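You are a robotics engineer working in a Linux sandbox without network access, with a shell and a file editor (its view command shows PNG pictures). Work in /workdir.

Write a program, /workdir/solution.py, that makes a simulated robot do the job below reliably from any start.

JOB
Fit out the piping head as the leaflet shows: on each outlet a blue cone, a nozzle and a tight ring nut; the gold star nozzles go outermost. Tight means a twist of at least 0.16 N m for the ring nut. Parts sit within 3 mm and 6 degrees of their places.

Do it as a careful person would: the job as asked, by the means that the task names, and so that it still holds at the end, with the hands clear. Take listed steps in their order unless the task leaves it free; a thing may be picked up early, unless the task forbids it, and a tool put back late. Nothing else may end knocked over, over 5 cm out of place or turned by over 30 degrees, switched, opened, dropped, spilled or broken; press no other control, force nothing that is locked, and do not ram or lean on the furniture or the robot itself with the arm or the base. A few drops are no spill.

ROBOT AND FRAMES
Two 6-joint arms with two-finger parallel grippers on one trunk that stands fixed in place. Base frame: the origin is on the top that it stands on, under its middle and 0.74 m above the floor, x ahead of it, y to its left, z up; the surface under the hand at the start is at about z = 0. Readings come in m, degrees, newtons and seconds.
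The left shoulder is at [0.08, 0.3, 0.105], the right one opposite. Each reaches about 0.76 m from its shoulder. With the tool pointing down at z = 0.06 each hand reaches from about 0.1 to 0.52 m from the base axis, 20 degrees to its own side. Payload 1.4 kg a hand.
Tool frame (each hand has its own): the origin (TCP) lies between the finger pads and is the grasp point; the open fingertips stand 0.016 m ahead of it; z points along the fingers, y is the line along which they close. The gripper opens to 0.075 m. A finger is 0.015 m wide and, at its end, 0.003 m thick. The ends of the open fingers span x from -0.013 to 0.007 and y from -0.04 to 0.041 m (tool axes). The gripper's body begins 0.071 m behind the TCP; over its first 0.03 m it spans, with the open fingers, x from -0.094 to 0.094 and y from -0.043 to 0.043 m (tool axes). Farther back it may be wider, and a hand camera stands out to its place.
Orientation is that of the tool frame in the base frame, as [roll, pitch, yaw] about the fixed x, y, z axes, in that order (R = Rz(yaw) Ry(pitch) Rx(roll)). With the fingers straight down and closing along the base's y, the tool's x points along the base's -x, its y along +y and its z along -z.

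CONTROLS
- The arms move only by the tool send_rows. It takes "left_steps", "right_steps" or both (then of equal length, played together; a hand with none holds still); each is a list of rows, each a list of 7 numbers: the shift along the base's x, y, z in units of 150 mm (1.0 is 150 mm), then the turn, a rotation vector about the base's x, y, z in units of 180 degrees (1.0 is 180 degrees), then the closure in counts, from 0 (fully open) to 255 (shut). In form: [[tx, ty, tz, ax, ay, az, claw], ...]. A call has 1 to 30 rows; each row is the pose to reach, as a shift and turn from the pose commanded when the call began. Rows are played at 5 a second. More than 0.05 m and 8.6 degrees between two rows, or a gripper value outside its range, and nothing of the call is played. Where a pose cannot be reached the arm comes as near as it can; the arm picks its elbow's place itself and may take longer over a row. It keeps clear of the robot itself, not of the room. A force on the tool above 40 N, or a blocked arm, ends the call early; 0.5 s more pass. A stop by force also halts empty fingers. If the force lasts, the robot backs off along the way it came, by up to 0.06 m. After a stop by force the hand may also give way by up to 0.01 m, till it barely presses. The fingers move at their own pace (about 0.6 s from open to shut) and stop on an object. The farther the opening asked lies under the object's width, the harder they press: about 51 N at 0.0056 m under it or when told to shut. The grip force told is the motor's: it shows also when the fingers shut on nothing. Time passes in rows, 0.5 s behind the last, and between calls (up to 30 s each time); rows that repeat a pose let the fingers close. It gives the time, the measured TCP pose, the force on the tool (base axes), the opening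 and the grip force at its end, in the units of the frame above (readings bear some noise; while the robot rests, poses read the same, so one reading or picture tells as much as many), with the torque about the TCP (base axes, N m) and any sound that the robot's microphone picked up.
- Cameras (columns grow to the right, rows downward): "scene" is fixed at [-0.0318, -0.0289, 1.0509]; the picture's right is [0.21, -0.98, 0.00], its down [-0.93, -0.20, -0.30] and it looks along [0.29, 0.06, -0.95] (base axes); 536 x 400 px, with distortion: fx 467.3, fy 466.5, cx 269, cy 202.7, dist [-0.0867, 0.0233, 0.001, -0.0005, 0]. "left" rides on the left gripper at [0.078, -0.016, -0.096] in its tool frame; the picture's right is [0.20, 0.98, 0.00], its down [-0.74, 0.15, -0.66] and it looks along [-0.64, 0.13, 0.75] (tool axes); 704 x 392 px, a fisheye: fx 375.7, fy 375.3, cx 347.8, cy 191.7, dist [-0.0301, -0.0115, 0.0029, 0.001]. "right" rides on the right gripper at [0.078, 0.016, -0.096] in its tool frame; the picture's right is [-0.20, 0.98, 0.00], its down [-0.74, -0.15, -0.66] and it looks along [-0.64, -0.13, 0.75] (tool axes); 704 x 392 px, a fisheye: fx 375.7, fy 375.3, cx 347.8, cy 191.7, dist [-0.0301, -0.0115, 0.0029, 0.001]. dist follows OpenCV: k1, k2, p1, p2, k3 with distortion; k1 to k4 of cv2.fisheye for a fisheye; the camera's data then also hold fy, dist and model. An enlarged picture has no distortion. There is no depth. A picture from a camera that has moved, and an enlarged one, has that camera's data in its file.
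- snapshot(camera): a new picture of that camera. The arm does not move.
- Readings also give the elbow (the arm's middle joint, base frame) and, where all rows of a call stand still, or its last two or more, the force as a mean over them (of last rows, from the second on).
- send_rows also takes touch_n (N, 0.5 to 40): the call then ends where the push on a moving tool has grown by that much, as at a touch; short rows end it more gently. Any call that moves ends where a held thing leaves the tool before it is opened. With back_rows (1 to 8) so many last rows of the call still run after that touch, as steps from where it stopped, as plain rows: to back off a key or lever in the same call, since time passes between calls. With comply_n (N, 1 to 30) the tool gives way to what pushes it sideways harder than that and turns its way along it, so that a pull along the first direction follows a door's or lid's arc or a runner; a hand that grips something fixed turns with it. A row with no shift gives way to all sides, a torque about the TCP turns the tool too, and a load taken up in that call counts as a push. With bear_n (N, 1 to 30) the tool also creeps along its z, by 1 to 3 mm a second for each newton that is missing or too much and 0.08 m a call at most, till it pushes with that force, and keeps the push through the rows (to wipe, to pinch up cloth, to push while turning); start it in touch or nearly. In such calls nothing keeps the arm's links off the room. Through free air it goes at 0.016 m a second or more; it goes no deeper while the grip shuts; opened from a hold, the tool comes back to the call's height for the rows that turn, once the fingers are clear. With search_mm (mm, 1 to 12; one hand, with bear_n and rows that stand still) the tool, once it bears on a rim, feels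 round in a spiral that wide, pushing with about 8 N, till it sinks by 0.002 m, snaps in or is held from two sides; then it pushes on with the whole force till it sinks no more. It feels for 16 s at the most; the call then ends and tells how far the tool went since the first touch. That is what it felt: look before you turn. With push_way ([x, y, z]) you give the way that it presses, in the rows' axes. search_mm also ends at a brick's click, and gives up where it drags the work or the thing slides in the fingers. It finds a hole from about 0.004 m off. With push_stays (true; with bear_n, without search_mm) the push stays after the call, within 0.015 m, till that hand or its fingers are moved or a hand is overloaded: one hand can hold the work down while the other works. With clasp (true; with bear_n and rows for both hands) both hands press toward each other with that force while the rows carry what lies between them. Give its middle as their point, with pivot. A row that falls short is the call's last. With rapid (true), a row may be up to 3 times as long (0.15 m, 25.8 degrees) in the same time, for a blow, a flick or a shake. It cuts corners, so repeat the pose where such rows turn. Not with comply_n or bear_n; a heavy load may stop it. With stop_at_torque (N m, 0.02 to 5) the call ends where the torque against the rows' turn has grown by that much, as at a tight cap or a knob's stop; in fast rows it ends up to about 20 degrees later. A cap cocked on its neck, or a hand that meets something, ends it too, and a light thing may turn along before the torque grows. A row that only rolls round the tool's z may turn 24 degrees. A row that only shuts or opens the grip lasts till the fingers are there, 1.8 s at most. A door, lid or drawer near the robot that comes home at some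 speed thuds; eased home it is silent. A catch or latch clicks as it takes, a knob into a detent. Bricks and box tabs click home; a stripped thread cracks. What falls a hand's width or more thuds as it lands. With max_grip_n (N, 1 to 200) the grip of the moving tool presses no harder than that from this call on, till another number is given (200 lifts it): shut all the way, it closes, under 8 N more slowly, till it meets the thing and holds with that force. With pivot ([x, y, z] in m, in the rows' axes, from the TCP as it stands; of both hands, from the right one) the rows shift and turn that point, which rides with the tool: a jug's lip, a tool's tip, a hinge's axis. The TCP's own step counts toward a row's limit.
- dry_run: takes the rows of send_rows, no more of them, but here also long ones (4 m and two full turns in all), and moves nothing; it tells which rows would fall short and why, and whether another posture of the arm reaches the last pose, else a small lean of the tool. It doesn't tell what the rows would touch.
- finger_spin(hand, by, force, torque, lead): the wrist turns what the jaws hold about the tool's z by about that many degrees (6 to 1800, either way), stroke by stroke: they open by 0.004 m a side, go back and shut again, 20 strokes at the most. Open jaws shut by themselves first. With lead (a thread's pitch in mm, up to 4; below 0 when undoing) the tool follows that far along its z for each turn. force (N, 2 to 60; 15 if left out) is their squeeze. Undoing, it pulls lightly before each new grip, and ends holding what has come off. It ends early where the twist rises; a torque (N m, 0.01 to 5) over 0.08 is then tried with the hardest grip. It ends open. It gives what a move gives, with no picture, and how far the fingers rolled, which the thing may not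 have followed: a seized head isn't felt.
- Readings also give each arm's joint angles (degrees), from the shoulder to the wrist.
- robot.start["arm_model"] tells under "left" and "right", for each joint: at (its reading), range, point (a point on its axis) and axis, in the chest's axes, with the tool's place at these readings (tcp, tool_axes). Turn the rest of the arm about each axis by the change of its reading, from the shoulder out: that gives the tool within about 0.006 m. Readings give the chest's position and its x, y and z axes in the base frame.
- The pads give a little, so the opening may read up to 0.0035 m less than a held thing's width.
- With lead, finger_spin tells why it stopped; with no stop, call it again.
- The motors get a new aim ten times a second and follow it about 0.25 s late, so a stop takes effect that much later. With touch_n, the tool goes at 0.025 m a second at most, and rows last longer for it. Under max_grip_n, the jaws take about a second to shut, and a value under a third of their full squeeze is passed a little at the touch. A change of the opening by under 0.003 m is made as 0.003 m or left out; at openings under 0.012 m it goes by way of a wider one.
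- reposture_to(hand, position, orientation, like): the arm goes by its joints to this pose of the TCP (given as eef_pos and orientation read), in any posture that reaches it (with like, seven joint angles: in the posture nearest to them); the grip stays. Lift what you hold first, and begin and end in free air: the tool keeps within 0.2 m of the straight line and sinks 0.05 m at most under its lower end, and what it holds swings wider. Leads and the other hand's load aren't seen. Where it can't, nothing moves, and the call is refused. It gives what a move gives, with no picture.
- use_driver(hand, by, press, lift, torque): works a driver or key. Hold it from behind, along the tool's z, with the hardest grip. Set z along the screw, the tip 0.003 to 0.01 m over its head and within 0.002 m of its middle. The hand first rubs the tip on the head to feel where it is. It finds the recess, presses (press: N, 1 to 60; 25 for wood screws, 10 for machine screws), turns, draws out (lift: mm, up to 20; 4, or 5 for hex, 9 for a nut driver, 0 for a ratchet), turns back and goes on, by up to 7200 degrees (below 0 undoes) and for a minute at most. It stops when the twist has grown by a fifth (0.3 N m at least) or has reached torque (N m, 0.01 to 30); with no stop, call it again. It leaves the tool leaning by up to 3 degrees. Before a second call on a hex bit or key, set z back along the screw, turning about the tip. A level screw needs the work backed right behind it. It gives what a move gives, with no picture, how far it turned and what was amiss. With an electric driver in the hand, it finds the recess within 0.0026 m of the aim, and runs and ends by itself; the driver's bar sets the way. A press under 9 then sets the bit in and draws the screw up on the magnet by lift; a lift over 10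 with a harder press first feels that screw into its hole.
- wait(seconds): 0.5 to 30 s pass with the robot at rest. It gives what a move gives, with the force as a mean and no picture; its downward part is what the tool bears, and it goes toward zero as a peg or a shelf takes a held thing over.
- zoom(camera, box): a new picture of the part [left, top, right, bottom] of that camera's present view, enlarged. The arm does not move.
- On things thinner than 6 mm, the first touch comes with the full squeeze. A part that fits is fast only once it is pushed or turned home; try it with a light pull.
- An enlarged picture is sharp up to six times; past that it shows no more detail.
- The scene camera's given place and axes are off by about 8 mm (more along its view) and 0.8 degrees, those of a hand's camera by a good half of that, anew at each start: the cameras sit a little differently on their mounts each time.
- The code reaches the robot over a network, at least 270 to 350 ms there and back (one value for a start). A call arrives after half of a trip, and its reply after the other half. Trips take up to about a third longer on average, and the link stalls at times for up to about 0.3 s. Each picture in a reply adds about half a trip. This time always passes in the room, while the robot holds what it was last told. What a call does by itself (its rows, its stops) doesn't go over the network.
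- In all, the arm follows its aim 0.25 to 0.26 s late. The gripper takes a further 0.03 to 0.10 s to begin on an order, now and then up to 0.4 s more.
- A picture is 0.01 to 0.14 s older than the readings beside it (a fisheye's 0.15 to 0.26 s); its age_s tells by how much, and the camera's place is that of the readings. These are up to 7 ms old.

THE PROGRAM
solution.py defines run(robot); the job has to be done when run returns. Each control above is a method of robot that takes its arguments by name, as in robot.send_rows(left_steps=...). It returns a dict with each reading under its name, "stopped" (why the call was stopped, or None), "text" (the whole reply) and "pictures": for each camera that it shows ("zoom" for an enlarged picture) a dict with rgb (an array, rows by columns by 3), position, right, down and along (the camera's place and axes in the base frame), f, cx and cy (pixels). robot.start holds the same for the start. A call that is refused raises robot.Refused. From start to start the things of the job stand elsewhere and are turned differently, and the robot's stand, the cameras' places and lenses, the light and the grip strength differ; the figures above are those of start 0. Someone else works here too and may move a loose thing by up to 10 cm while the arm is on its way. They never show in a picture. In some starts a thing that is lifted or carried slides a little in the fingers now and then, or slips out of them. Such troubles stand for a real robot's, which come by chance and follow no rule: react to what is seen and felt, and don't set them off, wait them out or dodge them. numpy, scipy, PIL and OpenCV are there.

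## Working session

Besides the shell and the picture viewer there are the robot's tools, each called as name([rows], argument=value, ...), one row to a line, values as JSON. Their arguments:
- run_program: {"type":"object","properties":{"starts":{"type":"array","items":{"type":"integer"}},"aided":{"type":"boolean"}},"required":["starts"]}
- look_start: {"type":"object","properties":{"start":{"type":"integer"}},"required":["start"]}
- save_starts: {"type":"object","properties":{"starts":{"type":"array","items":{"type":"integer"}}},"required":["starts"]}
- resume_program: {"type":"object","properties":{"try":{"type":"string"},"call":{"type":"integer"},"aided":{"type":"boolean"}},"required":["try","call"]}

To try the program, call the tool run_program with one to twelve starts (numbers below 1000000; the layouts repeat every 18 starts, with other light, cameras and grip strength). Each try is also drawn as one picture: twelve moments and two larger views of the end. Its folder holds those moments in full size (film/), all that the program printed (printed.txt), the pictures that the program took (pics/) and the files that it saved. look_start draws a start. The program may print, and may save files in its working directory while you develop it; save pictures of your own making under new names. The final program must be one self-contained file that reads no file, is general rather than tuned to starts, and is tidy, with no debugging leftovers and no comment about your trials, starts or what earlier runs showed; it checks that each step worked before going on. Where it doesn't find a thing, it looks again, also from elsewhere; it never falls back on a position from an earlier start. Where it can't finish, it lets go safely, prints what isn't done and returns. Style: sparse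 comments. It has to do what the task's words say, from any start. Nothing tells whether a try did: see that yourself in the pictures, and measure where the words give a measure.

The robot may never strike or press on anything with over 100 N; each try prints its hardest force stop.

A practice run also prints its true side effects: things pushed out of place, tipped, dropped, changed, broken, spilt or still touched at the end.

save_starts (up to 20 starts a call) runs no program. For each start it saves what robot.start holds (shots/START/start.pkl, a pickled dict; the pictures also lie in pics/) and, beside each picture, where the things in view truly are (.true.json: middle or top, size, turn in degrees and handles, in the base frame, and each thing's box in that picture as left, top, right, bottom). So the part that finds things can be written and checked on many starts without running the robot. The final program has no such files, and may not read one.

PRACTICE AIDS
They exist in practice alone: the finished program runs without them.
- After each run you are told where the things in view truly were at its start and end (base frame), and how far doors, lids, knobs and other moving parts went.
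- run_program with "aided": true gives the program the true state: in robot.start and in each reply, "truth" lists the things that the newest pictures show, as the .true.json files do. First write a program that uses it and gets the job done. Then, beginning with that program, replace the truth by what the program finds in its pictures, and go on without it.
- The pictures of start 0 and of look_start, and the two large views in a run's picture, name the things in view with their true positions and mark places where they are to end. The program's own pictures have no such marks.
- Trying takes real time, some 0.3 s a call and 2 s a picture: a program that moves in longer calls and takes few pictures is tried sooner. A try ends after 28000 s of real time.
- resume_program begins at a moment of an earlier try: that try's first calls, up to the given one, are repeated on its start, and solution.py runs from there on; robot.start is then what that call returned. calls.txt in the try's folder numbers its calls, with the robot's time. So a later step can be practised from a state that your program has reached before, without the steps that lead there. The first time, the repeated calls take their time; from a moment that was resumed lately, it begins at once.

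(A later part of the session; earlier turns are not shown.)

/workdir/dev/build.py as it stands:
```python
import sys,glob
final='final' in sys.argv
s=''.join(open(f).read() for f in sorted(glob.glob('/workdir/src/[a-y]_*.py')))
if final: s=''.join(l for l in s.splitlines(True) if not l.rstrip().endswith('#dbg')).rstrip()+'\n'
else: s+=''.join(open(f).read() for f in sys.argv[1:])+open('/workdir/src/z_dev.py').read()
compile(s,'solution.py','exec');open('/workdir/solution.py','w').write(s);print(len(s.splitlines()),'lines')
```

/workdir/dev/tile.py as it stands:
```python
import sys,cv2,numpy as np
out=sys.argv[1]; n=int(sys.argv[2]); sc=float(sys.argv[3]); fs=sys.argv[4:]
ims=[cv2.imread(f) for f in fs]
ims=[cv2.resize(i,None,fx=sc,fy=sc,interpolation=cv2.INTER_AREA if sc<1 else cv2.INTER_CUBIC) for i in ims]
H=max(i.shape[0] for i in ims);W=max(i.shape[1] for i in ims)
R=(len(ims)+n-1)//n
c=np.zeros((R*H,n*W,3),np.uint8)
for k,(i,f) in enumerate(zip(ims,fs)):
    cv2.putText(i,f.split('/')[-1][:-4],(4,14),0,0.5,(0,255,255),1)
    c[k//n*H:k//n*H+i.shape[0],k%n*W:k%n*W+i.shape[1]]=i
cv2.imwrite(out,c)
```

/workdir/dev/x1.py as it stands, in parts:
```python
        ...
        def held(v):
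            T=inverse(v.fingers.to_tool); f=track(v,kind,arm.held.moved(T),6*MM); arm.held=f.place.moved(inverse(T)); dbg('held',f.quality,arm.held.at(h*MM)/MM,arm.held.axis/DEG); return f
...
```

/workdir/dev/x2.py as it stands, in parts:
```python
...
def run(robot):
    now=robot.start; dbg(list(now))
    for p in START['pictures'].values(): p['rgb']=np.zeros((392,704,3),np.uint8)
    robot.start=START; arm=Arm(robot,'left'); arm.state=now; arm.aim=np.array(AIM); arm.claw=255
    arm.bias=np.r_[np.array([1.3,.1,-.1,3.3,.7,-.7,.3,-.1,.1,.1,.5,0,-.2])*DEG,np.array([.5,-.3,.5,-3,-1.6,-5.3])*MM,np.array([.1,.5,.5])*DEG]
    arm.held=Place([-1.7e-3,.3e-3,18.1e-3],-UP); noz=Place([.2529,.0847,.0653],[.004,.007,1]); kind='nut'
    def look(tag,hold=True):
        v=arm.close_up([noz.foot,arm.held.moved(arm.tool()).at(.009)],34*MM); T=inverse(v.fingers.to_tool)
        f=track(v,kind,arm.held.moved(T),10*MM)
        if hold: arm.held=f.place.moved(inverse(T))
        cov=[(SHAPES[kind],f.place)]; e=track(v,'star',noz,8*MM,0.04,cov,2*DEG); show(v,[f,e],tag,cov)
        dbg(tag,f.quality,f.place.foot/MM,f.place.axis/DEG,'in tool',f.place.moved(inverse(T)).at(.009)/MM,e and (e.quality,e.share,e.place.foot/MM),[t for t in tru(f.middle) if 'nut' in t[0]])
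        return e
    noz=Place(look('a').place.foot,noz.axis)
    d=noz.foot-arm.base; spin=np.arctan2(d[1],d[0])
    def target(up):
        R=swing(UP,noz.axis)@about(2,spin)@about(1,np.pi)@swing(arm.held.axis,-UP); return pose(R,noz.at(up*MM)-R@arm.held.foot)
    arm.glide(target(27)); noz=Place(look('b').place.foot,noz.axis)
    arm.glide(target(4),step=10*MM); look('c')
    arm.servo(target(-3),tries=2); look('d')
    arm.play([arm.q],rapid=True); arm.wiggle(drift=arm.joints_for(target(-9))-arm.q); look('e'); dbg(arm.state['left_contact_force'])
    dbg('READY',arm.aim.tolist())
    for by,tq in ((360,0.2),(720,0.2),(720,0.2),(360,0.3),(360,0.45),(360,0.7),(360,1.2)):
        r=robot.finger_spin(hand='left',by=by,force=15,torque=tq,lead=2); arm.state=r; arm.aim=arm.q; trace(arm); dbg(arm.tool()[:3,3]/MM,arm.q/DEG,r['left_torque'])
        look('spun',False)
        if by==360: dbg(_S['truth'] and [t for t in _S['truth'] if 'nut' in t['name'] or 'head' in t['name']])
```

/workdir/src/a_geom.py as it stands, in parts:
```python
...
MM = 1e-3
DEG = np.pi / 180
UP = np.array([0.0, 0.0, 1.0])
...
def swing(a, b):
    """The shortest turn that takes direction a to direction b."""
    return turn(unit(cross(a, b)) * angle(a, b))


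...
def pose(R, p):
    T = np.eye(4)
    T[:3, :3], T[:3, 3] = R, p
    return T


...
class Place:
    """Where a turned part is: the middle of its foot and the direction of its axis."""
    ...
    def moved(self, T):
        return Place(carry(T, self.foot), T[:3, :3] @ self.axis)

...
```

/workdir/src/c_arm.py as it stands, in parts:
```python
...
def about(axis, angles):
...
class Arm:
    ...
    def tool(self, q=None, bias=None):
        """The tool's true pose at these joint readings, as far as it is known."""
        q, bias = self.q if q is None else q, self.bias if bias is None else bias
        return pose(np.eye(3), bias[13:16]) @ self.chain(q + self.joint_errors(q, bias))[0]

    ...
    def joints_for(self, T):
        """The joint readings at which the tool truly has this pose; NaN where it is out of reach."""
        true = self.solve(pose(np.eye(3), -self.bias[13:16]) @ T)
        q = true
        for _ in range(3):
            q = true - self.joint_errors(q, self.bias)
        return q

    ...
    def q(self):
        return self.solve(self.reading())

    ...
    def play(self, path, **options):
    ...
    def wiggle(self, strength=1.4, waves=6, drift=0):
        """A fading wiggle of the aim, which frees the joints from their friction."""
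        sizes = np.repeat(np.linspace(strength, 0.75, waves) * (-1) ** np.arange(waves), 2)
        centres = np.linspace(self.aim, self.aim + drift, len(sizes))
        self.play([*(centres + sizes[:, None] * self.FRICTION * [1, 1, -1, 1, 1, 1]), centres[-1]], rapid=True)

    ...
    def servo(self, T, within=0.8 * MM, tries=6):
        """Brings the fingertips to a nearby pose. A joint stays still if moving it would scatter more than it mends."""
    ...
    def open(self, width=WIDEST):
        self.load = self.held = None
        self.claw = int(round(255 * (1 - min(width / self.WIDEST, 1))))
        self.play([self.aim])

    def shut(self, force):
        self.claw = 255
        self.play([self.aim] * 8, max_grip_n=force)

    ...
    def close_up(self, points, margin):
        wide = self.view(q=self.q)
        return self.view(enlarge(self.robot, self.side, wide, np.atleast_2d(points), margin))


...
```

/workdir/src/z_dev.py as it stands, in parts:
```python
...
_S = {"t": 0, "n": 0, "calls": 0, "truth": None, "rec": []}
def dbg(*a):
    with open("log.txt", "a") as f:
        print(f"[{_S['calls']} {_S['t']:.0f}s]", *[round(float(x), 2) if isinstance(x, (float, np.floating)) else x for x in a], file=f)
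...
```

```bash
cd /workdir && cut -c1-420 runs/008_start9/log.txt; python3 dev/tile.py v/a.png 4 0.5 runs/008_start9/d_*.jpg
```

```text
[0 0s] ['stopped', 'text', 'time', 'left_eef_pos', 'left_orientation', 'left_contact_force', 'left_torque', 'left_grip_width', 'left_grip_force', 'left_joint angles', 'left_elbow', 'right_eef_pos', 'right_orientation', 'right_contact_force', 'right_torque', 'right_grip_width', 'right_grip_force', 'right_joint angles', 'right_elbow', "left joints allow a turn about the tool's z of", 'chest position', 'chest axes', 'tr
[1 0s] a 0.56 [254.5  90.8 121.4] [ 1.5  1.  57.3] in tool [-1.9  0.4  9.6] (0.7884707801350672, np.float64(0.6949685534591195), array([252.7,  87.5,  68. ])) [('ring nut', [0.261, 0.088, 0.125], 2, -122.0)]
[2 290s]   servo [9.4 1. ] [ 0.9  0.3 -0.4] [ 0.2  0.3 -0.3  0.2  0.1  0.1] [0.6 1.3 1.2 1.3 1.2 1.  0.5 1.3 1.2 1.4 1.1 0.9]
[5 293s]   servo [9.4 1.5 1.1 0.6] [ 0.3 -0.5  0. ] [ 0.   0.1 -0.1 -0.   0.1  0.1] [0.5 1.3 1.2 1.4 1.2 0.9 0.4 1.4 1.4 1.4 1.1 0.9]
[6 293s] b 0.54 [253.2  86.   95.7] [ 0.2  0.5 57.3] in tool [-1.9  0.4  9.6] (0.8195404763909824, np.float64(0.5474683544303798), array([253.5,  87. ,  67.9])) [('ring nut', [0.26, 0.083, 0.099], 2, -122.0)]
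[7 295s]   servo [5.4 1.2] [-0.5  0.8 -1. ] [ 0.1 -0.2  0.4 -0.2  0.   0. ] [0.5 1.3 1.2 1.4 1.2 0.9 0.4 1.4 1.3 1.4 1.1 0.9]
[8 296s]   servo [4.9 0.7] [ 0.3 -0.4  0.6] [ 0.  -0.4  0.3 -0.4  0.  -0. ] [0.5 1.3 1.2 1.4 1.2 0.9 0.4 1.4 1.3 1.4 1.1 0.9]
[9 297s]   servo [5.8 0.8] [-0.2 -0.6  0.1] [-0.1 -0.6  0.6 -0.7  0.  -0. ] [0.5 1.3 1.2 1.4 1.2 0.9 0.4 1.4 1.3 1.4 1.1 0.9]
[10 297s] c 0.47 [254.3  85.1  71.9] [-0.3  1.1 57.3] in tool [-1.8  0.4  9.5] (0.2797891893083139, np.float64(0.2916666666666667), array([251.2,  88.7,  67.1])) [('ring nut', [0.26, 0.082, 0.076], 2, -122.0)]
[11 299s]   servo [5.1 0.7] [ 0.2  0.  -0.7] [ 0.1  0.7 -0.6  0.6  0.1  0. ] [0.5 1.3 1.2 1.3 1.2 0.9 0.4 1.4 1.3 1.4 1.1 0.9]
[12 299s] d 0.43 [254.   86.5  63.8] [ 0.8 -0.1 57.3] in tool [-1.9  0.4  9.6] (0.6368564394581697, np.float64(0.3333333333333333), array([253.3,  88.2,  68.6])) [('ring nut', [0.26, 0.083, 0.068], 1, -122.0)]
[15 304s] e 0.42 [254.   88.1  62. ] [ 1.2 -0.5 57.3] in tool [-0.6  0.5  9.7] (0.5599192035013365, np.float64(0.3548387096774194), array([253.1,  87.8,  69.3])) [('ring nut', [0.26, 0.085, 0.066], 0, -124.0)]
[15 304s] [0.5, -1.2, 2.2]
[15 304s] READY [-0.8498324637129488, 0.22862342452217707, 1.520105876846298, 1.3311799710282461, -0.004235879871394402, 0.015222314709367232]
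[16 369s]   !! None ['fingers rolled: 116.0', 'strokes: 5']
[16 369s] [252.9  84.   66.1] [-56.8  -0.2 104.6  71.6  -0.3 117.7] [-0.01, 0.07, 0.1]
[17 369s] spun 0.46 [249.8  87.9  59.9] [ 0.5 -1.4 57.3] in tool [-0.8 -5.5 -2.5] (0.661249826508335, np.float64(0.3464052287581699), array([251. ,  87.3,  67.7])) [('ring nut', [0.26, 0.085, 0.065], 0, 125.0)]
[17 369s] [{'name': 'piping head', 'centre': [0.26, -0.02, 0.036], 'size': [0.33, 0.084, 0.048], 'yaw': -90.0, 'tilt': 0, 'foot_top_z': [0.012, 0.06]}, {'name': 'ring nut', 'centre': [0.26, 0.085, 0.065], 'size': [0.044, 0.044, 0.018], 'yaw': 125.0, 'tilt': 0, 'foot_top_z': [0.056, 0.074]}, {'name': 'ring nut', 'centre': [0.449, -0.013, 0.021], 'size': [0.044, 0.044, 0.018], 'yaw': -16.0, 'tilt': 0, 'foot_top_z': [0.
[18 428s]   !! the arm has no room for the strokes ['fingers rolled: 3.0', 'strokes: 3', 'stopped: the arm has no room for the strokes']
[18 428s] [248.7  88.6  67.3] [-58.2   1.4 102.8  75.3  -2.2 117.3] [-0.28, -0.04, 0.03]
[19 428s] spun 0.42 [249.1  86.9  60.3] [ 0.4 -1.5 57.3] in tool [ 1.8  0.3 -1.7] (0.6270841659349444, np.float64(0.3562091503267974), array([250. ,  86.2,  68. ])) [('ring nut', [0.26, 0.085, 0.065], 0, 125.0)]
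[20 495s]   !! None ['fingers rolled: 3.0', 'strokes: 3']
[20 495s] [253.3  86.6  68.2] [-59.1   2.7 101.7  75.   -4.3 112.8] [-0.04, 0.09, 0.09]
[21 495s] spun 0.48 [250.6  87.1  60.5] [ 0.3 -1.1 57.3] in tool [-1.1 -2.1 -0.9] (0.6130889670918962, np.float64(0.36038961038961037), array([251.7,  86.5,  68.4])) [('ring nut', [0.26, 0.085, 0.065], 0, 124.0)]
[22 565s]   !! None ['fingers rolled: 3.0', 'strokes: 3']
[22 565s] [252.8  87.8  70.6] [-59.2   0.8 103.3  74.3  -4.9 117.1] [0.09, 0.02, 0.02]
[23 565s] spun 0.47 [250.2  86.8  60.3] [ 0.3 -1.2 57.3] in tool [-1.4 -0.4  1.6] (0.5903574355750562, np.float64(0.36688311688311687), array([251.2,  86.1,  68.3])) [('ring nut', [0.26, 0.085, 0.065], 0, 124.0)]
[23 565s] [{'name': 'piping head', 'centre': [0.26, -0.02, 0.036], 'size': [0.33, 0.084, 0.048], 'yaw': -90.0, 'tilt': 0, 'foot_top_z': [0.012, 0.06]}, {'name': 'ring nut', 'centre': [0.26, 0.085, 0.065], 'size': [0.044, 0.044, 0.018], 'yaw': 124.0, 'tilt': 0, 'foot_top_z': [0.056, 0.074]}, {'name': 'ring nut', 'centre': [0.449, -0.013, 0.021], 'size': [0.044, 0.044, 0.018], 'yaw': -16.0, 'tilt': 0, 'foot_top_z': [0.
[24 633s]   !! None ['fingers rolled: 3.0', 'strokes: 3']
[24 633s] [254.2  88.7  69.1] [-59.9   2.5 102.1  72.9  -5.3 101.2] [0.06, 0.0, 0.03]
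[25 633s] spun 0.48 [251.1  86.6  60.5] [ 0.5 -1.2 57.3] in tool [-2.2 -0.1 -0.3] (0.6184128758918274, np.float64(0.36688311688311687), array([252.1,  86.3,  68.5])) [('ring nut', [0.26, 0.085, 0.065], 0, 124.0)]
[25 633s] [{'name': 'piping head', 'centre': [0.26, -0.02, 0.036], 'size': [0.33, 0.084, 0.048], 'yaw': -90.0, 'tilt': 0, 'foot_top_z': [0.012, 0.06]}, {'name': 'ring nut', 'centre': [0.26, 0.085, 0.065], 'size': [0.044, 0.044, 0.018], 'yaw': 124.0, 'tilt': 0, 'foot_top_z': [0.056, 0.074]}, {'name': 'ring nut', 'centre': [0.449, -0.013, 0.021], 'size': [0.044, 0.044, 0.018], 'yaw': -16.0, 'tilt': 0, 'foot_top_z': [0.
[26 700s]   !! None ['fingers rolled: 3.0', 'strokes: 3']
[26 700s] [256.9  88.3  72.2] [-59.2  -0.2 104.3  72.3  -5.9 114.3] [0.05, -0.01, 0.06]
[27 700s] spun 0.48 [250.5  87.   59.9] [ 0.4 -1.4 57.3] in tool [-5.  -0.6  3.3] (0.3662316694274933, np.float64(0.5993589743589743), array([244.8,  83.7,  66. ])) [('ring nut', [0.26, 0.085, 0.065], 0, 124.0)]
[27 700s] [{'name': 'piping head', 'centre': [0.26, -0.02, 0.036], 'size': [0.33, 0.084, 0.048], 'yaw': -90.0, 'tilt': 0, 'foot_top_z': [0.012, 0.06]}, {'name': 'ring nut', 'centre': [0.26, 0.085, 0.065], 'size': [0.044, 0.044, 0.018], 'yaw': 124.0, 'tilt': 0, 'foot_top_z': [0.056, 0.074]}, {'name': 'ring nut', 'centre': [0.449, -0.013, 0.021], 'size': [0.044, 0.044, 0.018], 'yaw': -16.0, 'tilt': 0, 'foot_top_z': [0.
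[28 766s]   !! None ['fingers rolled: 3.0', 'strokes: 3']
[28 766s] [252.5  88.7  73.2] [-60.2  -1.4 105.4  72.4  -6.8 117. ] [0.08, 0.05, 0.03]
[29 766s] spun 0.47 [250.7  86.9  60.2] [ 0.1 -1.3 57.3] in tool [-0.9  0.6  4. ] (0.604481578134998, np.float64(0.38064516129032255), array([251.7,  86.2,  68.2])) [('ring nut', [0.26, 0.085, 0.065], 0, 124.0)]
[29 766s] [{'name': 'piping head', 'centre': [0.26, -0.02, 0.036], 'size': [0.33, 0.084, 0.048], 'yaw': -90.0, 'tilt': 0, 'foot_top_z': [0.012, 0.06]}, {'name': 'ring nut', 'centre': [0.26, 0.085, 0.065], 'size': [0.044, 0.044, 0.018], 'yaw': 124.0, 'tilt': 0, 'foot_top_z': [0.056, 0.074]}, {'name': 'ring nut', 'centre': [0.449, -0.013, 0.021], 'size': [0.044, 0.044, 0.018], 'yaw': -16.0, 'tilt': 0, 'foot_top_z': [0.
[29 766s] real 694.32 cpu 1.6 pics 12
```

View /workdir/v/a.png

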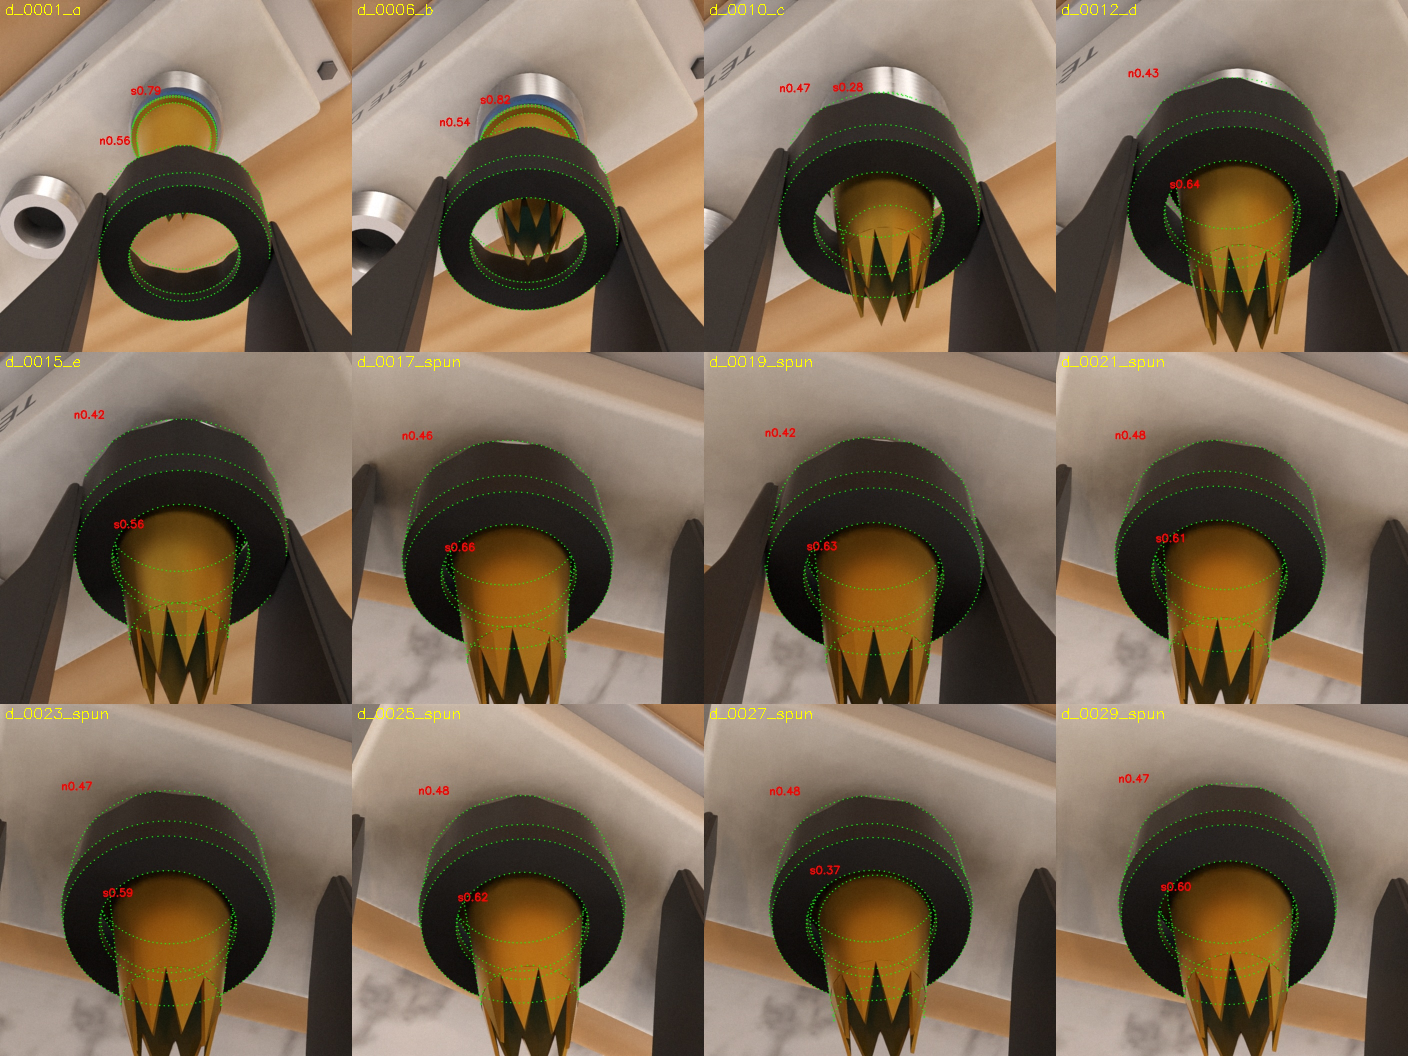

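```bash
cd /workdir
python3 - <<'E'
s=open('dev/x2.py').read()
s=s[:s.index("    for by,tq in")]+'''    def nut(): return [(t['centre'],t['yaw'],t['tilt']) for t in _S['truth'] if ('nut' in t['name'] and abs(t['centre'][0]-.26)<.03) or 'piping head'==t['name']]
    def rep(tag): dbg(tag,arm.q[5]/DEG,'lag',(arm.aim-arm.q)/DEG,'F',arm.state['left_contact_force'],'M',arm.state['left_torque'],'w',arm.opening/MM,nut())
    centre=arm.held.moved(arm.tool()).at(.009); ax=noz.axis.copy()
    def at(th,dz): 
        R=swing(UP,ax)@about(2,spin-th*DEG)@about(1,np.pi); return pose(R,centre+dz*MM*ax-R[:,2]*11*MM)
    def sweep(a,b,z0,z1,step=8,**kw):
        n=int(abs(b-a)/step)+2; Q=arm.joints_for(np.array([at(t,z) for t,z in zip(np.linspace(a,b,n),np.linspace(z0,z1,n))]))
        P=Q+np.clip(np.gradient(Q,axis=0)/(.15*DEG),-1,1)*arm.FRICTION*0.9
        try: arm.play(P[1:],rapid=True,**kw)
        except Setback as e: return True
    z=0; a=0
    for k in range(10):
        z1=z-(100-a)/180
        stop=sweep(a,100,z-(2 if k==0 else 0),z1-(2 if k==0 else 0),stop_at_torque=0.25); rep('fwd')
        if stop: break
        z=z1; a=-100
        arm.open(56*MM); sweep(100,a,z,z,14); rep('back'); arm.servo(at(a,z),1.2*MM,3); look('back',False); arm.shut(15); rep('shut')
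    arm.play([arm.aim]*3); rep('rest')
    for grip in (8,15,30,60):
        arm.open(56*MM); arm.wiggle(); arm.aim=arm.q; th=arm.q[5]/DEG; sweep(th,0,z,z,14); arm.servo(at(0,z)); look('end',False); arm.shut(grip); arm.wiggle(); rep('grip %d'%grip)
        q0=arm.aim-arm.joints_for(at(0,z))
        for th in (1,2,3,4,5,6,8,10,13,16,20,25,30):
            try: arm.play([q0+arm.joints_for(at(th,z))]*3)
            except Setback: rep('stop'); break
            rep(th)
'''
open('dev/x2.py','w').write(s)
E
python3 dev/build.py dev/x2.py
```

```text
1294 lines
```

resume_program(try="007_start9", call=208, aided=true)

```text
start 9: the program ran to its end; ended at 318 s after 22 calls; force stops 0; side effects: none; picture: runs/009_start9/film.png
truly, at the start (base frame, m): piping head middle [0.26, -0.02, 0.036], turned -90.0 degrees; blue cone middle [0.254, 0.325, 0.027], turned 121.0 degrees; star nozzle middle [0.428, 0.19, 0.035], turned 32.0 degrees; blue cone middle [0.186, 0.024, 0.027], turned -91.0 degrees; plain nozzle middle [0.381, -0.122, 0.035], turned 122.0 degrees; blue cone middle [0.163, -0.198, 0.015], turned -79.0 degrees; plain nozzle middle [0.464, -0.231, 0.035], turned -150.0 degrees; blue cone middle [0.255, -0.332, 0.027], turned -95.0 degrees; star nozzle middle [0.454, 0.111, 0.035], turned 155.0 degrees; ring nut middle [0.459, 0.252, 0.021], turned -81.0 degrees; ring nut middle [0.449, -0.013, 0.021], turned -16.0 degrees; ring nut middle [0.474, -0.12, 0.021], turned -143.0 degrees; ring nut middle [0.435, -0.314, 0.021], turned 71.0 degrees; nozzle board middle [0.335, -0.02, 0.011], turned -90.0 degrees; piping head leaflet middle [0.615, -0.02, 0.133], turned -90.0 degrees
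truly, at the end (base frame, m): piping head middle [0.26, -0.02, 0.036], turned -90.0 degrees; blue cone middle [0.254, 0.325, 0.027], turned 121.0 degrees; star nozzle middle [0.26, 0.084, 0.086], turned 0.0 degrees; blue cone middle [0.26, 0.085, 0.065], turned -71.0 degrees; blue cone middle [0.163, -0.198, 0.015], turned -79.0 degrees; plain nozzle middle [0.464, -0.231, 0.035], turned -150.0 degrees; blue cone middle [0.255, -0.332, 0.027], turned -95.0 degrees; star nozzle middle [0.454, 0.111, 0.035], turned 155.0 degrees; ring nut middle [0.26, 0.085, 0.065], turned 138.0 degrees; ring nut middle [0.449, -0.013, 0.021], turned -16.0 degrees; ring nut middle [0.474, -0.12, 0.021], turned -143.0 degrees; ring nut middle [0.435, -0.314, 0.021], turned 71.0 degrees; nozzle board middle [0.335, -0.02, 0.011], turned -90.0 degrees; piping head leaflet middle [0.615, -0.02, 0.133], turned -90.0 degrees
y", line 1291, in run
    try: _run(_Robot(robot))
         ~~~~^^^^^^^^^^^^^^^
  File "solution.py", line 1245, in run
    arm.open(56*MM); sweep(100,a,z,z,14); rep('back'); arm.servo(at(a,z),1.2*MM,3); look('back',False); arm.shut(15); rep('shut')
                                                                                    ~~~~^^^^^^^^^^^^^^
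  File "solution.py", line 1214, in look
    v=arm.close_up([noz.foot,arm.held.moved(arm.tool()).at(.009)],34*MM); T=inverse(v.fingers.to_tool)
                             ^^^^^^^^^^^^^^
AttributeError: 'NoneType' object has no attribute 'moved'
```

```bash
cd /workdir && sed -n '/READY/,/Trace/p' runs/009_start9/log.txt | cut -c1-300; python3 - <<'E'
s=open('dev/x2.py').read()
s=s.replace("        v=arm.close_up([noz.foot,","        arm.held=arm.held or Place([0,0,.020],-UP)\n        v=arm.close_up([noz.foot,")
open('dev/x2.py','w').write(s)
E
python3 dev/build.py dev/x2.py
```

```text
[17 306s] READY [-0.8529318762156592, 0.2232202974439152, 1.5274452051198222, 1.3279994722926358, -0.004151636470815404, 0.013839963795860569]
[18 310s] fwd 91.04 lag [-0.6 -1.5  1.7 -1.5 -0.7  2.1] F [3.3, -4.3, 1.9] M [0.25, 0.28, 0.07] w 42.3 [([0.26, -0.02, 0.036], -90.0, 0), ([0.26, 0.085, 0.065], 139.0, 0)]
[20 315s] back -87.45 lag [ 0.5 -1.5  1.6 -1.8 -0.5 -3.5] F [3.5, -3.5, 1.4] M [0.0, 0.09, -0.02] w 56.3 [([0.26, -0.02, 0.036], -90.0, 0), ([0.26, 0.085, 0.065], 138.0, 0)]
[22 318s]   servo [3.5 1.3 0.8] [ 0.5 -0.4  0.2] [-0.4  0.5 -0.6  0.5 -0.6 -0.2] [0.4 1.6 1.2 1.3 0.9 0.7 0.3 1.6 1.4 1.4 1.2 1.2]
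[22 318s] Traceback (most recent call last):
1295 lines
```

resume_program(try="007_start9", call=208, aided=true)

```text
start 9: the program ran to its end; ended at 548 s after 145 calls; force stops 0; side effects: head nut is still touched; picture: runs/010_start9/film.png
truly, at the start (base frame, m): piping head middle [0.26, -0.02, 0.036], turned -90.0 degrees; blue cone middle [0.254, 0.325, 0.027], turned 121.0 degrees; star nozzle middle [0.428, 0.19, 0.035], turned 32.0 degrees; blue cone middle [0.186, 0.024, 0.027], turned -91.0 degrees; plain nozzle middle [0.381, -0.122, 0.035], turned 122.0 degrees; blue cone middle [0.163, -0.198, 0.015], turned -79.0 degrees; plain nozzle middle [0.464, -0.231, 0.035], turned -150.0 degrees; blue cone middle [0.255, -0.332, 0.027], turned -95.0 degrees; star nozzle middle [0.454, 0.111, 0.035], turned 155.0 degrees; ring nut middle [0.459, 0.252, 0.021], turned -81.0 degrees; ring nut middle [0.449, -0.013, 0.021], turned -16.0 degrees; ring nut middle [0.474, -0.12, 0.021], turned -143.0 degrees; ring nut middle [0.435, -0.314, 0.021], turned 71.0 degrees; nozzle board middle [0.335, -0.02, 0.011], turned -90.0 degrees; piping head leaflet middle [0.615, -0.02, 0.133], turned -90.0 degrees
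truly, at the end (base frame, m): piping head middle [0.261, -0.02, 0.036], turned -90.0 degrees; blue cone middle [0.254, 0.325, 0.027], turned 121.0 degrees; star nozzle middle [0.261, 0.085, 0.086], turned 0.0 degrees; blue cone middle [0.261, 0.085, 0.065], turned -71.0 degrees; blue cone middle [0.163, -0.198, 0.015], turned -79.0 degrees; blue cone middle [0.255, -0.332, 0.027], turned -95.0 degrees; star nozzle middle [0.454, 0.111, 0.035], turned 155.0 degrees; ring nut middle [0.261, 0.085, 0.06], turned -118.0 degrees; ring nut middle [0.449, -0.013, 0.021], turned -16.0 degrees; ring nut middle [0.474, -0.12, 0.021], turned -143.0 degrees; ring nut middle [0.435, -0.314, 0.021], turned 71.0 degrees; nozzle board middle [0.335, -0.02, 0.011], turned -90.0 degrees; piping head leaflet middle [0.615, -0.02, 0.133], turned -90.0 degrees
```

```bash
cd /workdir; sed -n '/READY/,$p' runs/010_start9/log.txt | grep -v "servo\|in tool" | sed 's/(\[0.26[0-9]*, -0.02, 0.036\], -90.0, 0), //; s/\[0.26[0-9]*, 0.08[0-9]*, //' | cut -c1-200
```

```text
[16 306s] READY [-0.8545202388010363, 0.24997396166413838, 1.496663535411399, 1.355861959830025, -0.0049248547079301305, 0.014173423779902038]
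[17 312s] fwd 90.7 lag [-0.7 -1.6  1.8 -1.4 -0.3  2.3] F [1.2, -2.7, 0.9] M [-0.12, -0.1, 0.1] w 42.9 [(0.065], 144.0, 0)]
[19 317s] back -87.16 lag [ 0.3 -1.5  1.8 -1.6 -0.2 -3.8] F [3.3, -3.6, 1.8] M [0.02, 0.11, -0.06] w 55.9 [(0.065], 142.0, 0)]
[24 324s] shut -89.0 lag [ 0.4  0.6  0.4 -0.5  0.   0.7] F [-2.3, 0.2, -0.2] M [-0.05, -0.02, 0.02] w 43.4 [(0.065], 142.0, 0)]
[25 330s] fwd 90.86 lag [-0.6 -1.4  1.6 -1.2 -0.3  2.2] F [3.6, -4.6, 1.5] M [0.04, 0.09, 0.11] w 43.4 [(0.064], -54.0, 0)]
[27 335s] back -87.46 lag [ 0.5 -1.5  1.9 -1.7 -0.2 -3.5] F [2.6, -3.7, 1.0] M [0.02, 0.06, -0.01] w 55.4 [(0.064], -55.0, 0)]
[30 340s] shut -90.98 lag [ 0.4 -0.5  1.5 -1.  -0.4 -0.2] F [2.2, -1.2, 0.8] M [0.04, 0.07, -0.11] w 42.6 [(0.064], -55.0, 0)]
[31 347s] fwd 90.92 lag [-0.6 -1.5  1.7 -1.4 -0.3  2.1] F [1.6, -2.5, 1.5] M [-0.15, -0.2, 0.05] w 42.4 [(0.063], 108.0, 0)]
[33 352s] back -87.47 lag [ 0.5 -1.3  1.8 -1.7 -0.2 -3.5] F [3.6, -3.1, 1.1] M [0.03, 0.06, -0.08] w 56.4 [(0.063], 107.0, 0)]
[38 359s] shut -89.63 lag [ 0.6 -0.5  0.1 -2.2 -0.   0.8] F [-3.6, 1.9, 0.3] M [-0.08, -0.07, 0.06] w 43.6 [(0.063], 107.0, 0)]
[39 365s] fwd 90.52 lag [-0.6 -1.5  1.6 -1.1 -0.1  2.5] F [3.5, -3.4, 1.6] M [0.06, 0.02, 0.07] w 43.6 [(0.062], -90.0, 0)]
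[41 370s] back -87.5 lag [ 0.6 -1.6  1.8 -1.5  0.  -3.5] F [3.6, -3.9, 1.5] M [0.04, 0.05, -0.08] w 55.5 [(0.062], -91.0, 0)]
[46 377s] shut -89.96 lag [ 0.5  0.1  0.1  0.  -0.   0.8] F [-1.8, 1.1, 0.4] M [-0.09, -0.01, 0.01] w 43.2 [(0.062], -91.0, 0)]
[47 384s] fwd 90.9 lag [-0.6 -1.1  1.4 -1.  -0.5  2.1] F [3.1, -3.2, 2.5] M [0.14, 0.23, 0.1] w 43.2 [(0.061], 71.0, 0)]
[49 389s] back -87.51 lag [ 0.5 -1.2  1.5 -1.6 -0.4 -3.5] F [3.3, -3.0, 1.8] M [0.01, 0.07, 0.02] w 56.2 [(0.061], 69.0, 0)]
[53 395s] shut -89.36 lag [ 0.   0.2  0.1 -0.5  1.3  0.5] F [-2.0, 0.3, -0.4] M [-0.03, -0.13, 0.06] w 42.6 [(0.061], 69.0, 0)]
[54 401s]   !! stopped in row 26 (left hand): the torque grew by the amount asked; the commanded pose is now the measured one ['stopped in row 26 (left hand): the torque grew by the amount asked; the 
[54 401s] fwd 83.7 lag [0. 0. 0. 0. 0. 0.] F [0.5, 2.3, 0.4] M [0.11, 0.07, -0.29] w 43.0 [(0.06], -118.0, 0)]
[55 403s] rest 83.7 lag [ 0. -0. -0.  0.  0.  0.] F [-0.6, 2.1, -0.6] M [0.03, -0.01, -0.28] w 42.9 [(0.06], -118.0, 0)]
[62 418s] grip 8 0.85 lag [ 0.2 -0.2  0.4 -1.9 -0.  -0.1] F [-1.8, -0.7, -0.1] M [0.06, -0.18, -0.08] w 42.8 [(0.06], -118.0, 0)]
[63 420s] 1 0.84 lag [ 0.2 -0.2  0.4 -1.8  0.1  0.7] F [0.1, -0.6, -0.2] M [0.12, -0.06, 0.04] w 42.8 [(0.06], -118.0, 0)]
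[64 421s] 2 0.99 lag [ 0.2 -0.2  0.4 -1.8  0.1  1.5] F [-0.2, -0.6, 0.1] M [0.1, -0.03, 0.11] w 42.8 [(0.06], -118.0, 0)]
[65 423s] 3 1.02 lag [-0.  -0.2  0.4 -1.8  0.1  2.3] F [-0.7, -1.1, -0.2] M [0.1, -0.12, 0.22] w 42.8 [(0.06], -118.0, 0)]
[66 424s] 4 1.09 lag [-0.1 -0.2  0.4 -1.8  0.1  3.1] F [-0.7, -1.3, 1.2] M [0.22, -0.09, 0.34] w 42.8 [(0.06], -118.0, 0)]
[67 425s] 5 2.15 lag [-0.3 -0.2  0.4 -1.7 -0.2  2.9] F [-0.3, -1.8, 0.8] M [0.13, 0.01, 0.37] w 42.9 [(0.06], -118.0, 0)]
[68 427s] 6 2.86 lag [-0.3 -0.2  0.3 -1.6 -0.4  3.1] F [0.4, -3.1, 0.8] M [0.15, -0.06, 0.36] w 43.0 [(0.06], -118.0, 0)]
[69 429s] 8 4.74 lag [-0.4 -0.2  0.4 -1.5 -0.7  2.9] F [1.4, -3.1, 2.7] M [0.1, 0.06, 0.36] w 43.3 [(0.06], -118.0, 0)]
[70 430s] 10 6.31 lag [-0.4 -0.3  0.5 -1.5 -0.8  3.1] F [2.0, -0.3, 1.6] M [0.04, 0.09, 0.36] w 43.4 [(0.06], -118.0, 0)]
[71 432s] 13 9.25 lag [-0.4 -0.4  0.6 -1.6 -0.8  2.7] F [-0.2, -1.1, 1.1] M [0.03, 0.08, 0.32] w 43.6 [(0.06], -118.0, 0)]
[72 433s] 16 11.87 lag [-0.3 -0.6  0.8 -1.6 -0.7  2.7] F [1.5, -1.8, 1.7] M [0.07, 0.1, 0.29] w 43.6 [(0.06], -118.0, 0)]
[73 435s] 20 15.83 lag [-0.2 -0.7  1.  -1.5 -0.8  2.2] F [1.5, -3.9, 2.7] M [0.09, 0.07, 0.23] w 43.2 [(0.06], -118.0, 0)]
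[74 436s] 25 20.26 lag [-0.  -0.9  1.3 -1.5 -0.8  2.2] F [1.9, -4.8, 2.4] M [0.11, 0.03, 0.21] w 42.5 [(0.06], -118.0, 0)]
[75 438s] 30 24.7 lag [-0.  -1.1  1.6 -1.4 -1.   2.1] F [1.9, -5.7, 3.3] M [0.14, 0.04, 0.16] w 42.4 [(0.06], -118.0, 0)]
[84 454s] grip 15 0.84 lag [ 0.3  0.5  0.9 -1.3  0.2 -0.3] F [-0.5, -0.7, 2.6] M [-0.03, 0.04, -0.04] w 42.8 [(0.06], -118.0, 0)]
[85 456s] 1 0.96 lag [ 0.3  0.5  0.9 -1.3  0.2  0.4] F [-1.6, 0.6, 0.6] M [-0.07, 0.12, 0.05] w 42.8 [(0.06], -118.0, 0)]
[86 457s] 2 0.95 lag [ 0.3  0.5  1.  -1.4  0.2  1.3] F [1.5, -1.5, 2.2] M [-0.03, 0.18, 0.17] w 42.8 [(0.06], -118.0, 0)]
[87 458s] 3 1.04 lag [ 0.2  0.5  1.  -1.3  0.1  2.1] F [-0.2, 0.8, 2.2] M [-0.11, 0.12, 0.23] w 42.8 [(0.06], -118.0, 0)]
[88 460s] 4 1.11 lag [ 0.1  0.4  1.  -1.3  0.1  2.9] F [0.7, -2.0, 1.8] M [0.02, 0.21, 0.34] w 42.8 [(0.06], -118.0, 0)]
[89 461s] 5 1.49 lag [-0.   0.4  1.  -1.3  0.1  3.3] F [-2.0, -0.8, 1.1] M [0.11, -0.01, 0.45] w 42.8 [(0.06], -118.0, 0)]
[90 463s] 6 2.37 lag [-0.2  0.4  1.  -1.2 -0.1  3.3] F [1.7, -3.7, 3.0] M [0.12, 0.02, 0.44] w 42.9 [(0.06], -118.0, 0)]
[91 464s] 8 4.12 lag [-0.4  0.4  1.1 -1.1 -0.4  3.3] F [0.0, -1.5, 1.8] M [0.13, 0.02, 0.46] w 43.2 [(0.06], -118.0, 0)]
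[92 466s] 10 5.93 lag [-0.3  0.3  1.1 -1.1 -0.4  3.2] F [-0.3, -0.8, 1.1] M [0.04, 0.02, 0.43] w 43.2 [(0.06], -118.0, 0)]
[93 467s] 13 8.59 lag [-0.3  0.2  1.3 -1.2 -0.4  3.2] F [0.4, -1.7, 1.5] M [0.02, 0.04, 0.42] w 43.4 [(0.06], -118.0, 0)]
[94 469s] 16 11.32 lag [-0.2  0.1  1.4 -1.2 -0.3  3.1] F [0.2, -2.3, 2.9] M [0.12, 0.02, 0.37] w 43.4 [(0.06], -118.0, 0)]
[95 470s] 20 15.22 lag [-0.1 -0.1  1.6 -1.2 -0.4  2.6] F [-0.2, -2.9, 3.3] M [0.06, 0.02, 0.35] w 43.2 [(0.06], -118.0, 0)]
[96 472s] 25 19.97 lag [-0.  -0.3  2.  -1.2 -0.6  2.3] F [3.3, -4.5, 4.0] M [0.12, 0.03, 0.23] w 42.3 [(0.06], -118.0, 0)]
[97 473s] 30 23.64 lag [-0.1 -0.5  2.1 -1.3 -0.7  3. ] F [2.0, -5.9, 4.8] M [0.12, -0.05, 0.35] w 42.3 [(0.06], -118.0, 0)]
[107 490s] grip 30 1.14 lag [ 0.2 -0.7 -0.6  0.7  0.4  0.1] F [-2.2, 0.0, -0.3] M [0.16, -0.34, 0.04] w 42.4 [(0.06], -118.0, 0)]
[108 492s] 1 1.1 lag [ 0.2 -0.7 -0.6  0.7  0.4  1. ] F [-0.2, 0.1, -0.4] M [0.12, -0.26, 0.19] w 42.4 [(0.06], -118.0, 0)]
[109 493s] 2 1.17 lag [ 0.1 -0.6 -0.7  0.8  0.4  1.8] F [-0.9, -0.6, 0.2] M [0.08, -0.2, 0.27] w 42.4 [(0.06], -118.0, 0)]
[110 494s] 3 1.21 lag [ 0.1 -0.7 -0.7  0.8  0.4  2.6] F [0.7, -1.2, -0.2] M [0.08, -0.11, 0.3] w 42.4 [(0.06], -118.0, 0)]
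[111 496s] 4 1.27 lag [-0.  -0.7 -0.7  0.8  0.4  3.4] F [-0.1, -1.9, -0.9] M [0.11, -0.14, 0.42] w 42.4 [(0.06], -118.0, 0)]
[112 497s] 5 1.32 lag [-0.1 -0.7 -0.6  0.8  0.4  4.2] F [1.2, -2.6, 0.9] M [0.12, -0.11, 0.57] w 42.4 [(0.06], -118.0, 0)]
[113 499s] 6 1.39 lag [-0.2 -0.8 -0.6  0.8  0.4  5. ] F [0.4, -3.1, -0.2] M [0.1, -0.08, 0.65] w 42.4 [(0.06], -118.0, 0)]
[114 500s] 8 2.17 lag [-0.4 -0.8 -0.5  0.8  0.2  6. ] F [0.1, -2.2, -0.2] M [0.1, -0.13, 0.87] w 42.5 [(0.06], -118.0, 0)]
[115 502s] 10 3.78 lag [-0.4 -0.7 -0.5  0.8  0.2  6.1] F [0.0, -2.6, -0.4] M [0.11, -0.03, 0.86] w 42.6 [(0.06], -118.0, 0)]
[116 503s] 13 6.69 lag [-0.4 -0.9 -0.3  0.7  0.1  5.8] F [-0.8, -0.5, -0.4] M [0.05, -0.04, 0.87] w 42.9 [(0.06], -118.0, 0)]
[117 505s] 16 10.35 lag [-0.3 -0.9 -0.2  0.8 -0.   4.7] F [0.3, -1.1, 0.4] M [0.04, -0.07, 0.63] w 43.0 [(0.06], -118.0, 0)]
[118 507s] 20 14.27 lag [-0.2 -1.1 -0.   0.8 -0.1  4.3] F [1.9, -3.6, 0.3] M [0.03, -0.11, 0.52] w 42.9 [(0.06], -118.0, 0)]
[119 509s] 25 19.46 lag [-0.1 -1.4  0.4  0.7 -0.5  3.5] F [2.3, -5.7, -0.6] M [0.11, -0.05, 0.44] w 41.9 [(0.06], -118.0, 0)]
[120 510s] 30 22.59 lag [-0.2 -1.6  0.8  0.6 -0.5  4.7] F [2.8, -5.1, 0.0] M [0.01, -0.05, 0.6] w 41.9 [(0.06], -118.0, 0)]
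[132 530s] grip 60 0.89 lag [ 0.4  1.   0.2 -0.2  0.2  0.1] F [-0.1, -1.7, 4.4] M [0.27, -0.46, -0.04] w 42.3 [(0.06], -118.0, 0)]
[133 531s] 1 0.87 lag [ 0.3  1.   0.2 -0.2  0.2  1. ] F [0.9, 0.4, 3.7] M [0.12, -0.09, 0.01] w 42.3 [(0.06], -118.0, 0)]
[134 532s] 2 0.98 lag [ 0.3  0.9  0.3 -0.3  0.2  1.7] F [-1.0, 0.9, 2.8] M [0.03, -0.13, 0.14] w 42.3 [(0.06], -118.0, 0)]
[135 534s] 3 1.0 lag [ 0.2  1.   0.2 -0.3  0.2  2.6] F [-0.5, -0.2, 3.6] M [0.06, -0.17, 0.29] w 42.3 [(0.06], -118.0, 0)]
[136 535s] 4 1.07 lag [ 0.1  0.9  0.3 -0.4  0.2  3.4] F [-1.7, 0.2, 2.8] M [0.09, -0.19, 0.45] w 42.3 [(0.06], -118.0, 0)]
[137 537s] 5 1.18 lag [-0.   1.   0.2 -0.3  0.2  4.1] F [-0.6, -1.8, 3.5] M [0.19, -0.19, 0.62] w 42.3 [(0.06], -118.0, 0)]
[138 538s] 6 1.18 lag [-0.1  1.   0.2 -0.3  0.2  5. ] F [-1.6, -0.6, 2.2] M [0.18, -0.29, 0.69] w 42.3 [(0.06], -118.0, 0)]
[139 540s] 8 1.34 lag [-0.3  0.8  0.4 -0.4  0.2  6.6] F [-2.4, -0.5, 1.3] M [0.15, -0.28, 0.96] w 42.3 [(0.06], -118.0, 0)]
[140 541s] 10 1.51 lag [-0.5  0.7  0.5 -0.4  0.2  8.2] F [-1.1, 0.0, 2.4] M [0.05, -0.1, 1.26] w 42.3 [(0.06], -118.0, 0)]
[141 542s] 13 2.25 lag [-0.9  0.7  0.6 -0.3  0.1 10. ] F [-0.8, -0.5, 2.3] M [0.26, 0.04, 1.57] w 42.4 [(0.06], -118.0, 0)]
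[142 544s] 16 5.17 lag [-1.   0.6  0.7 -0.2 -0.2  9.7] F [-0.1, -1.1, 3.7] M [0.17, 0.15, 1.51] w 42.8 [(0.06], -118.0, 0)]
[143 545s] 20 10.01 lag [-0.8  0.4  0.9 -0.7 -0.2  8.3] F [0.3, -2.7, 4.6] M [0.19, -0.1, 1.3] w 43.2 [(0.06], -118.0, 0)]
[144 547s] 25 16.07 lag [-0.5  0.2  1.3 -0.4 -0.4  6.6] F [2.2, -3.4, 5.7] M [0.16, 0.08, 0.98] w 42.8 [(0.06], -118.0, 0)]
[145 548s] 30 22.19 lag [-0.5 -0.1  1.5 -1.2 -0.4  4.9] F [0.0, -3.9, 4.7] M [0.04, -0.29, 0.64] w 42.1 [(0.06], -118.0, 0)]
[145 548s] real 542.32 cpu 2.13 pics 14
```

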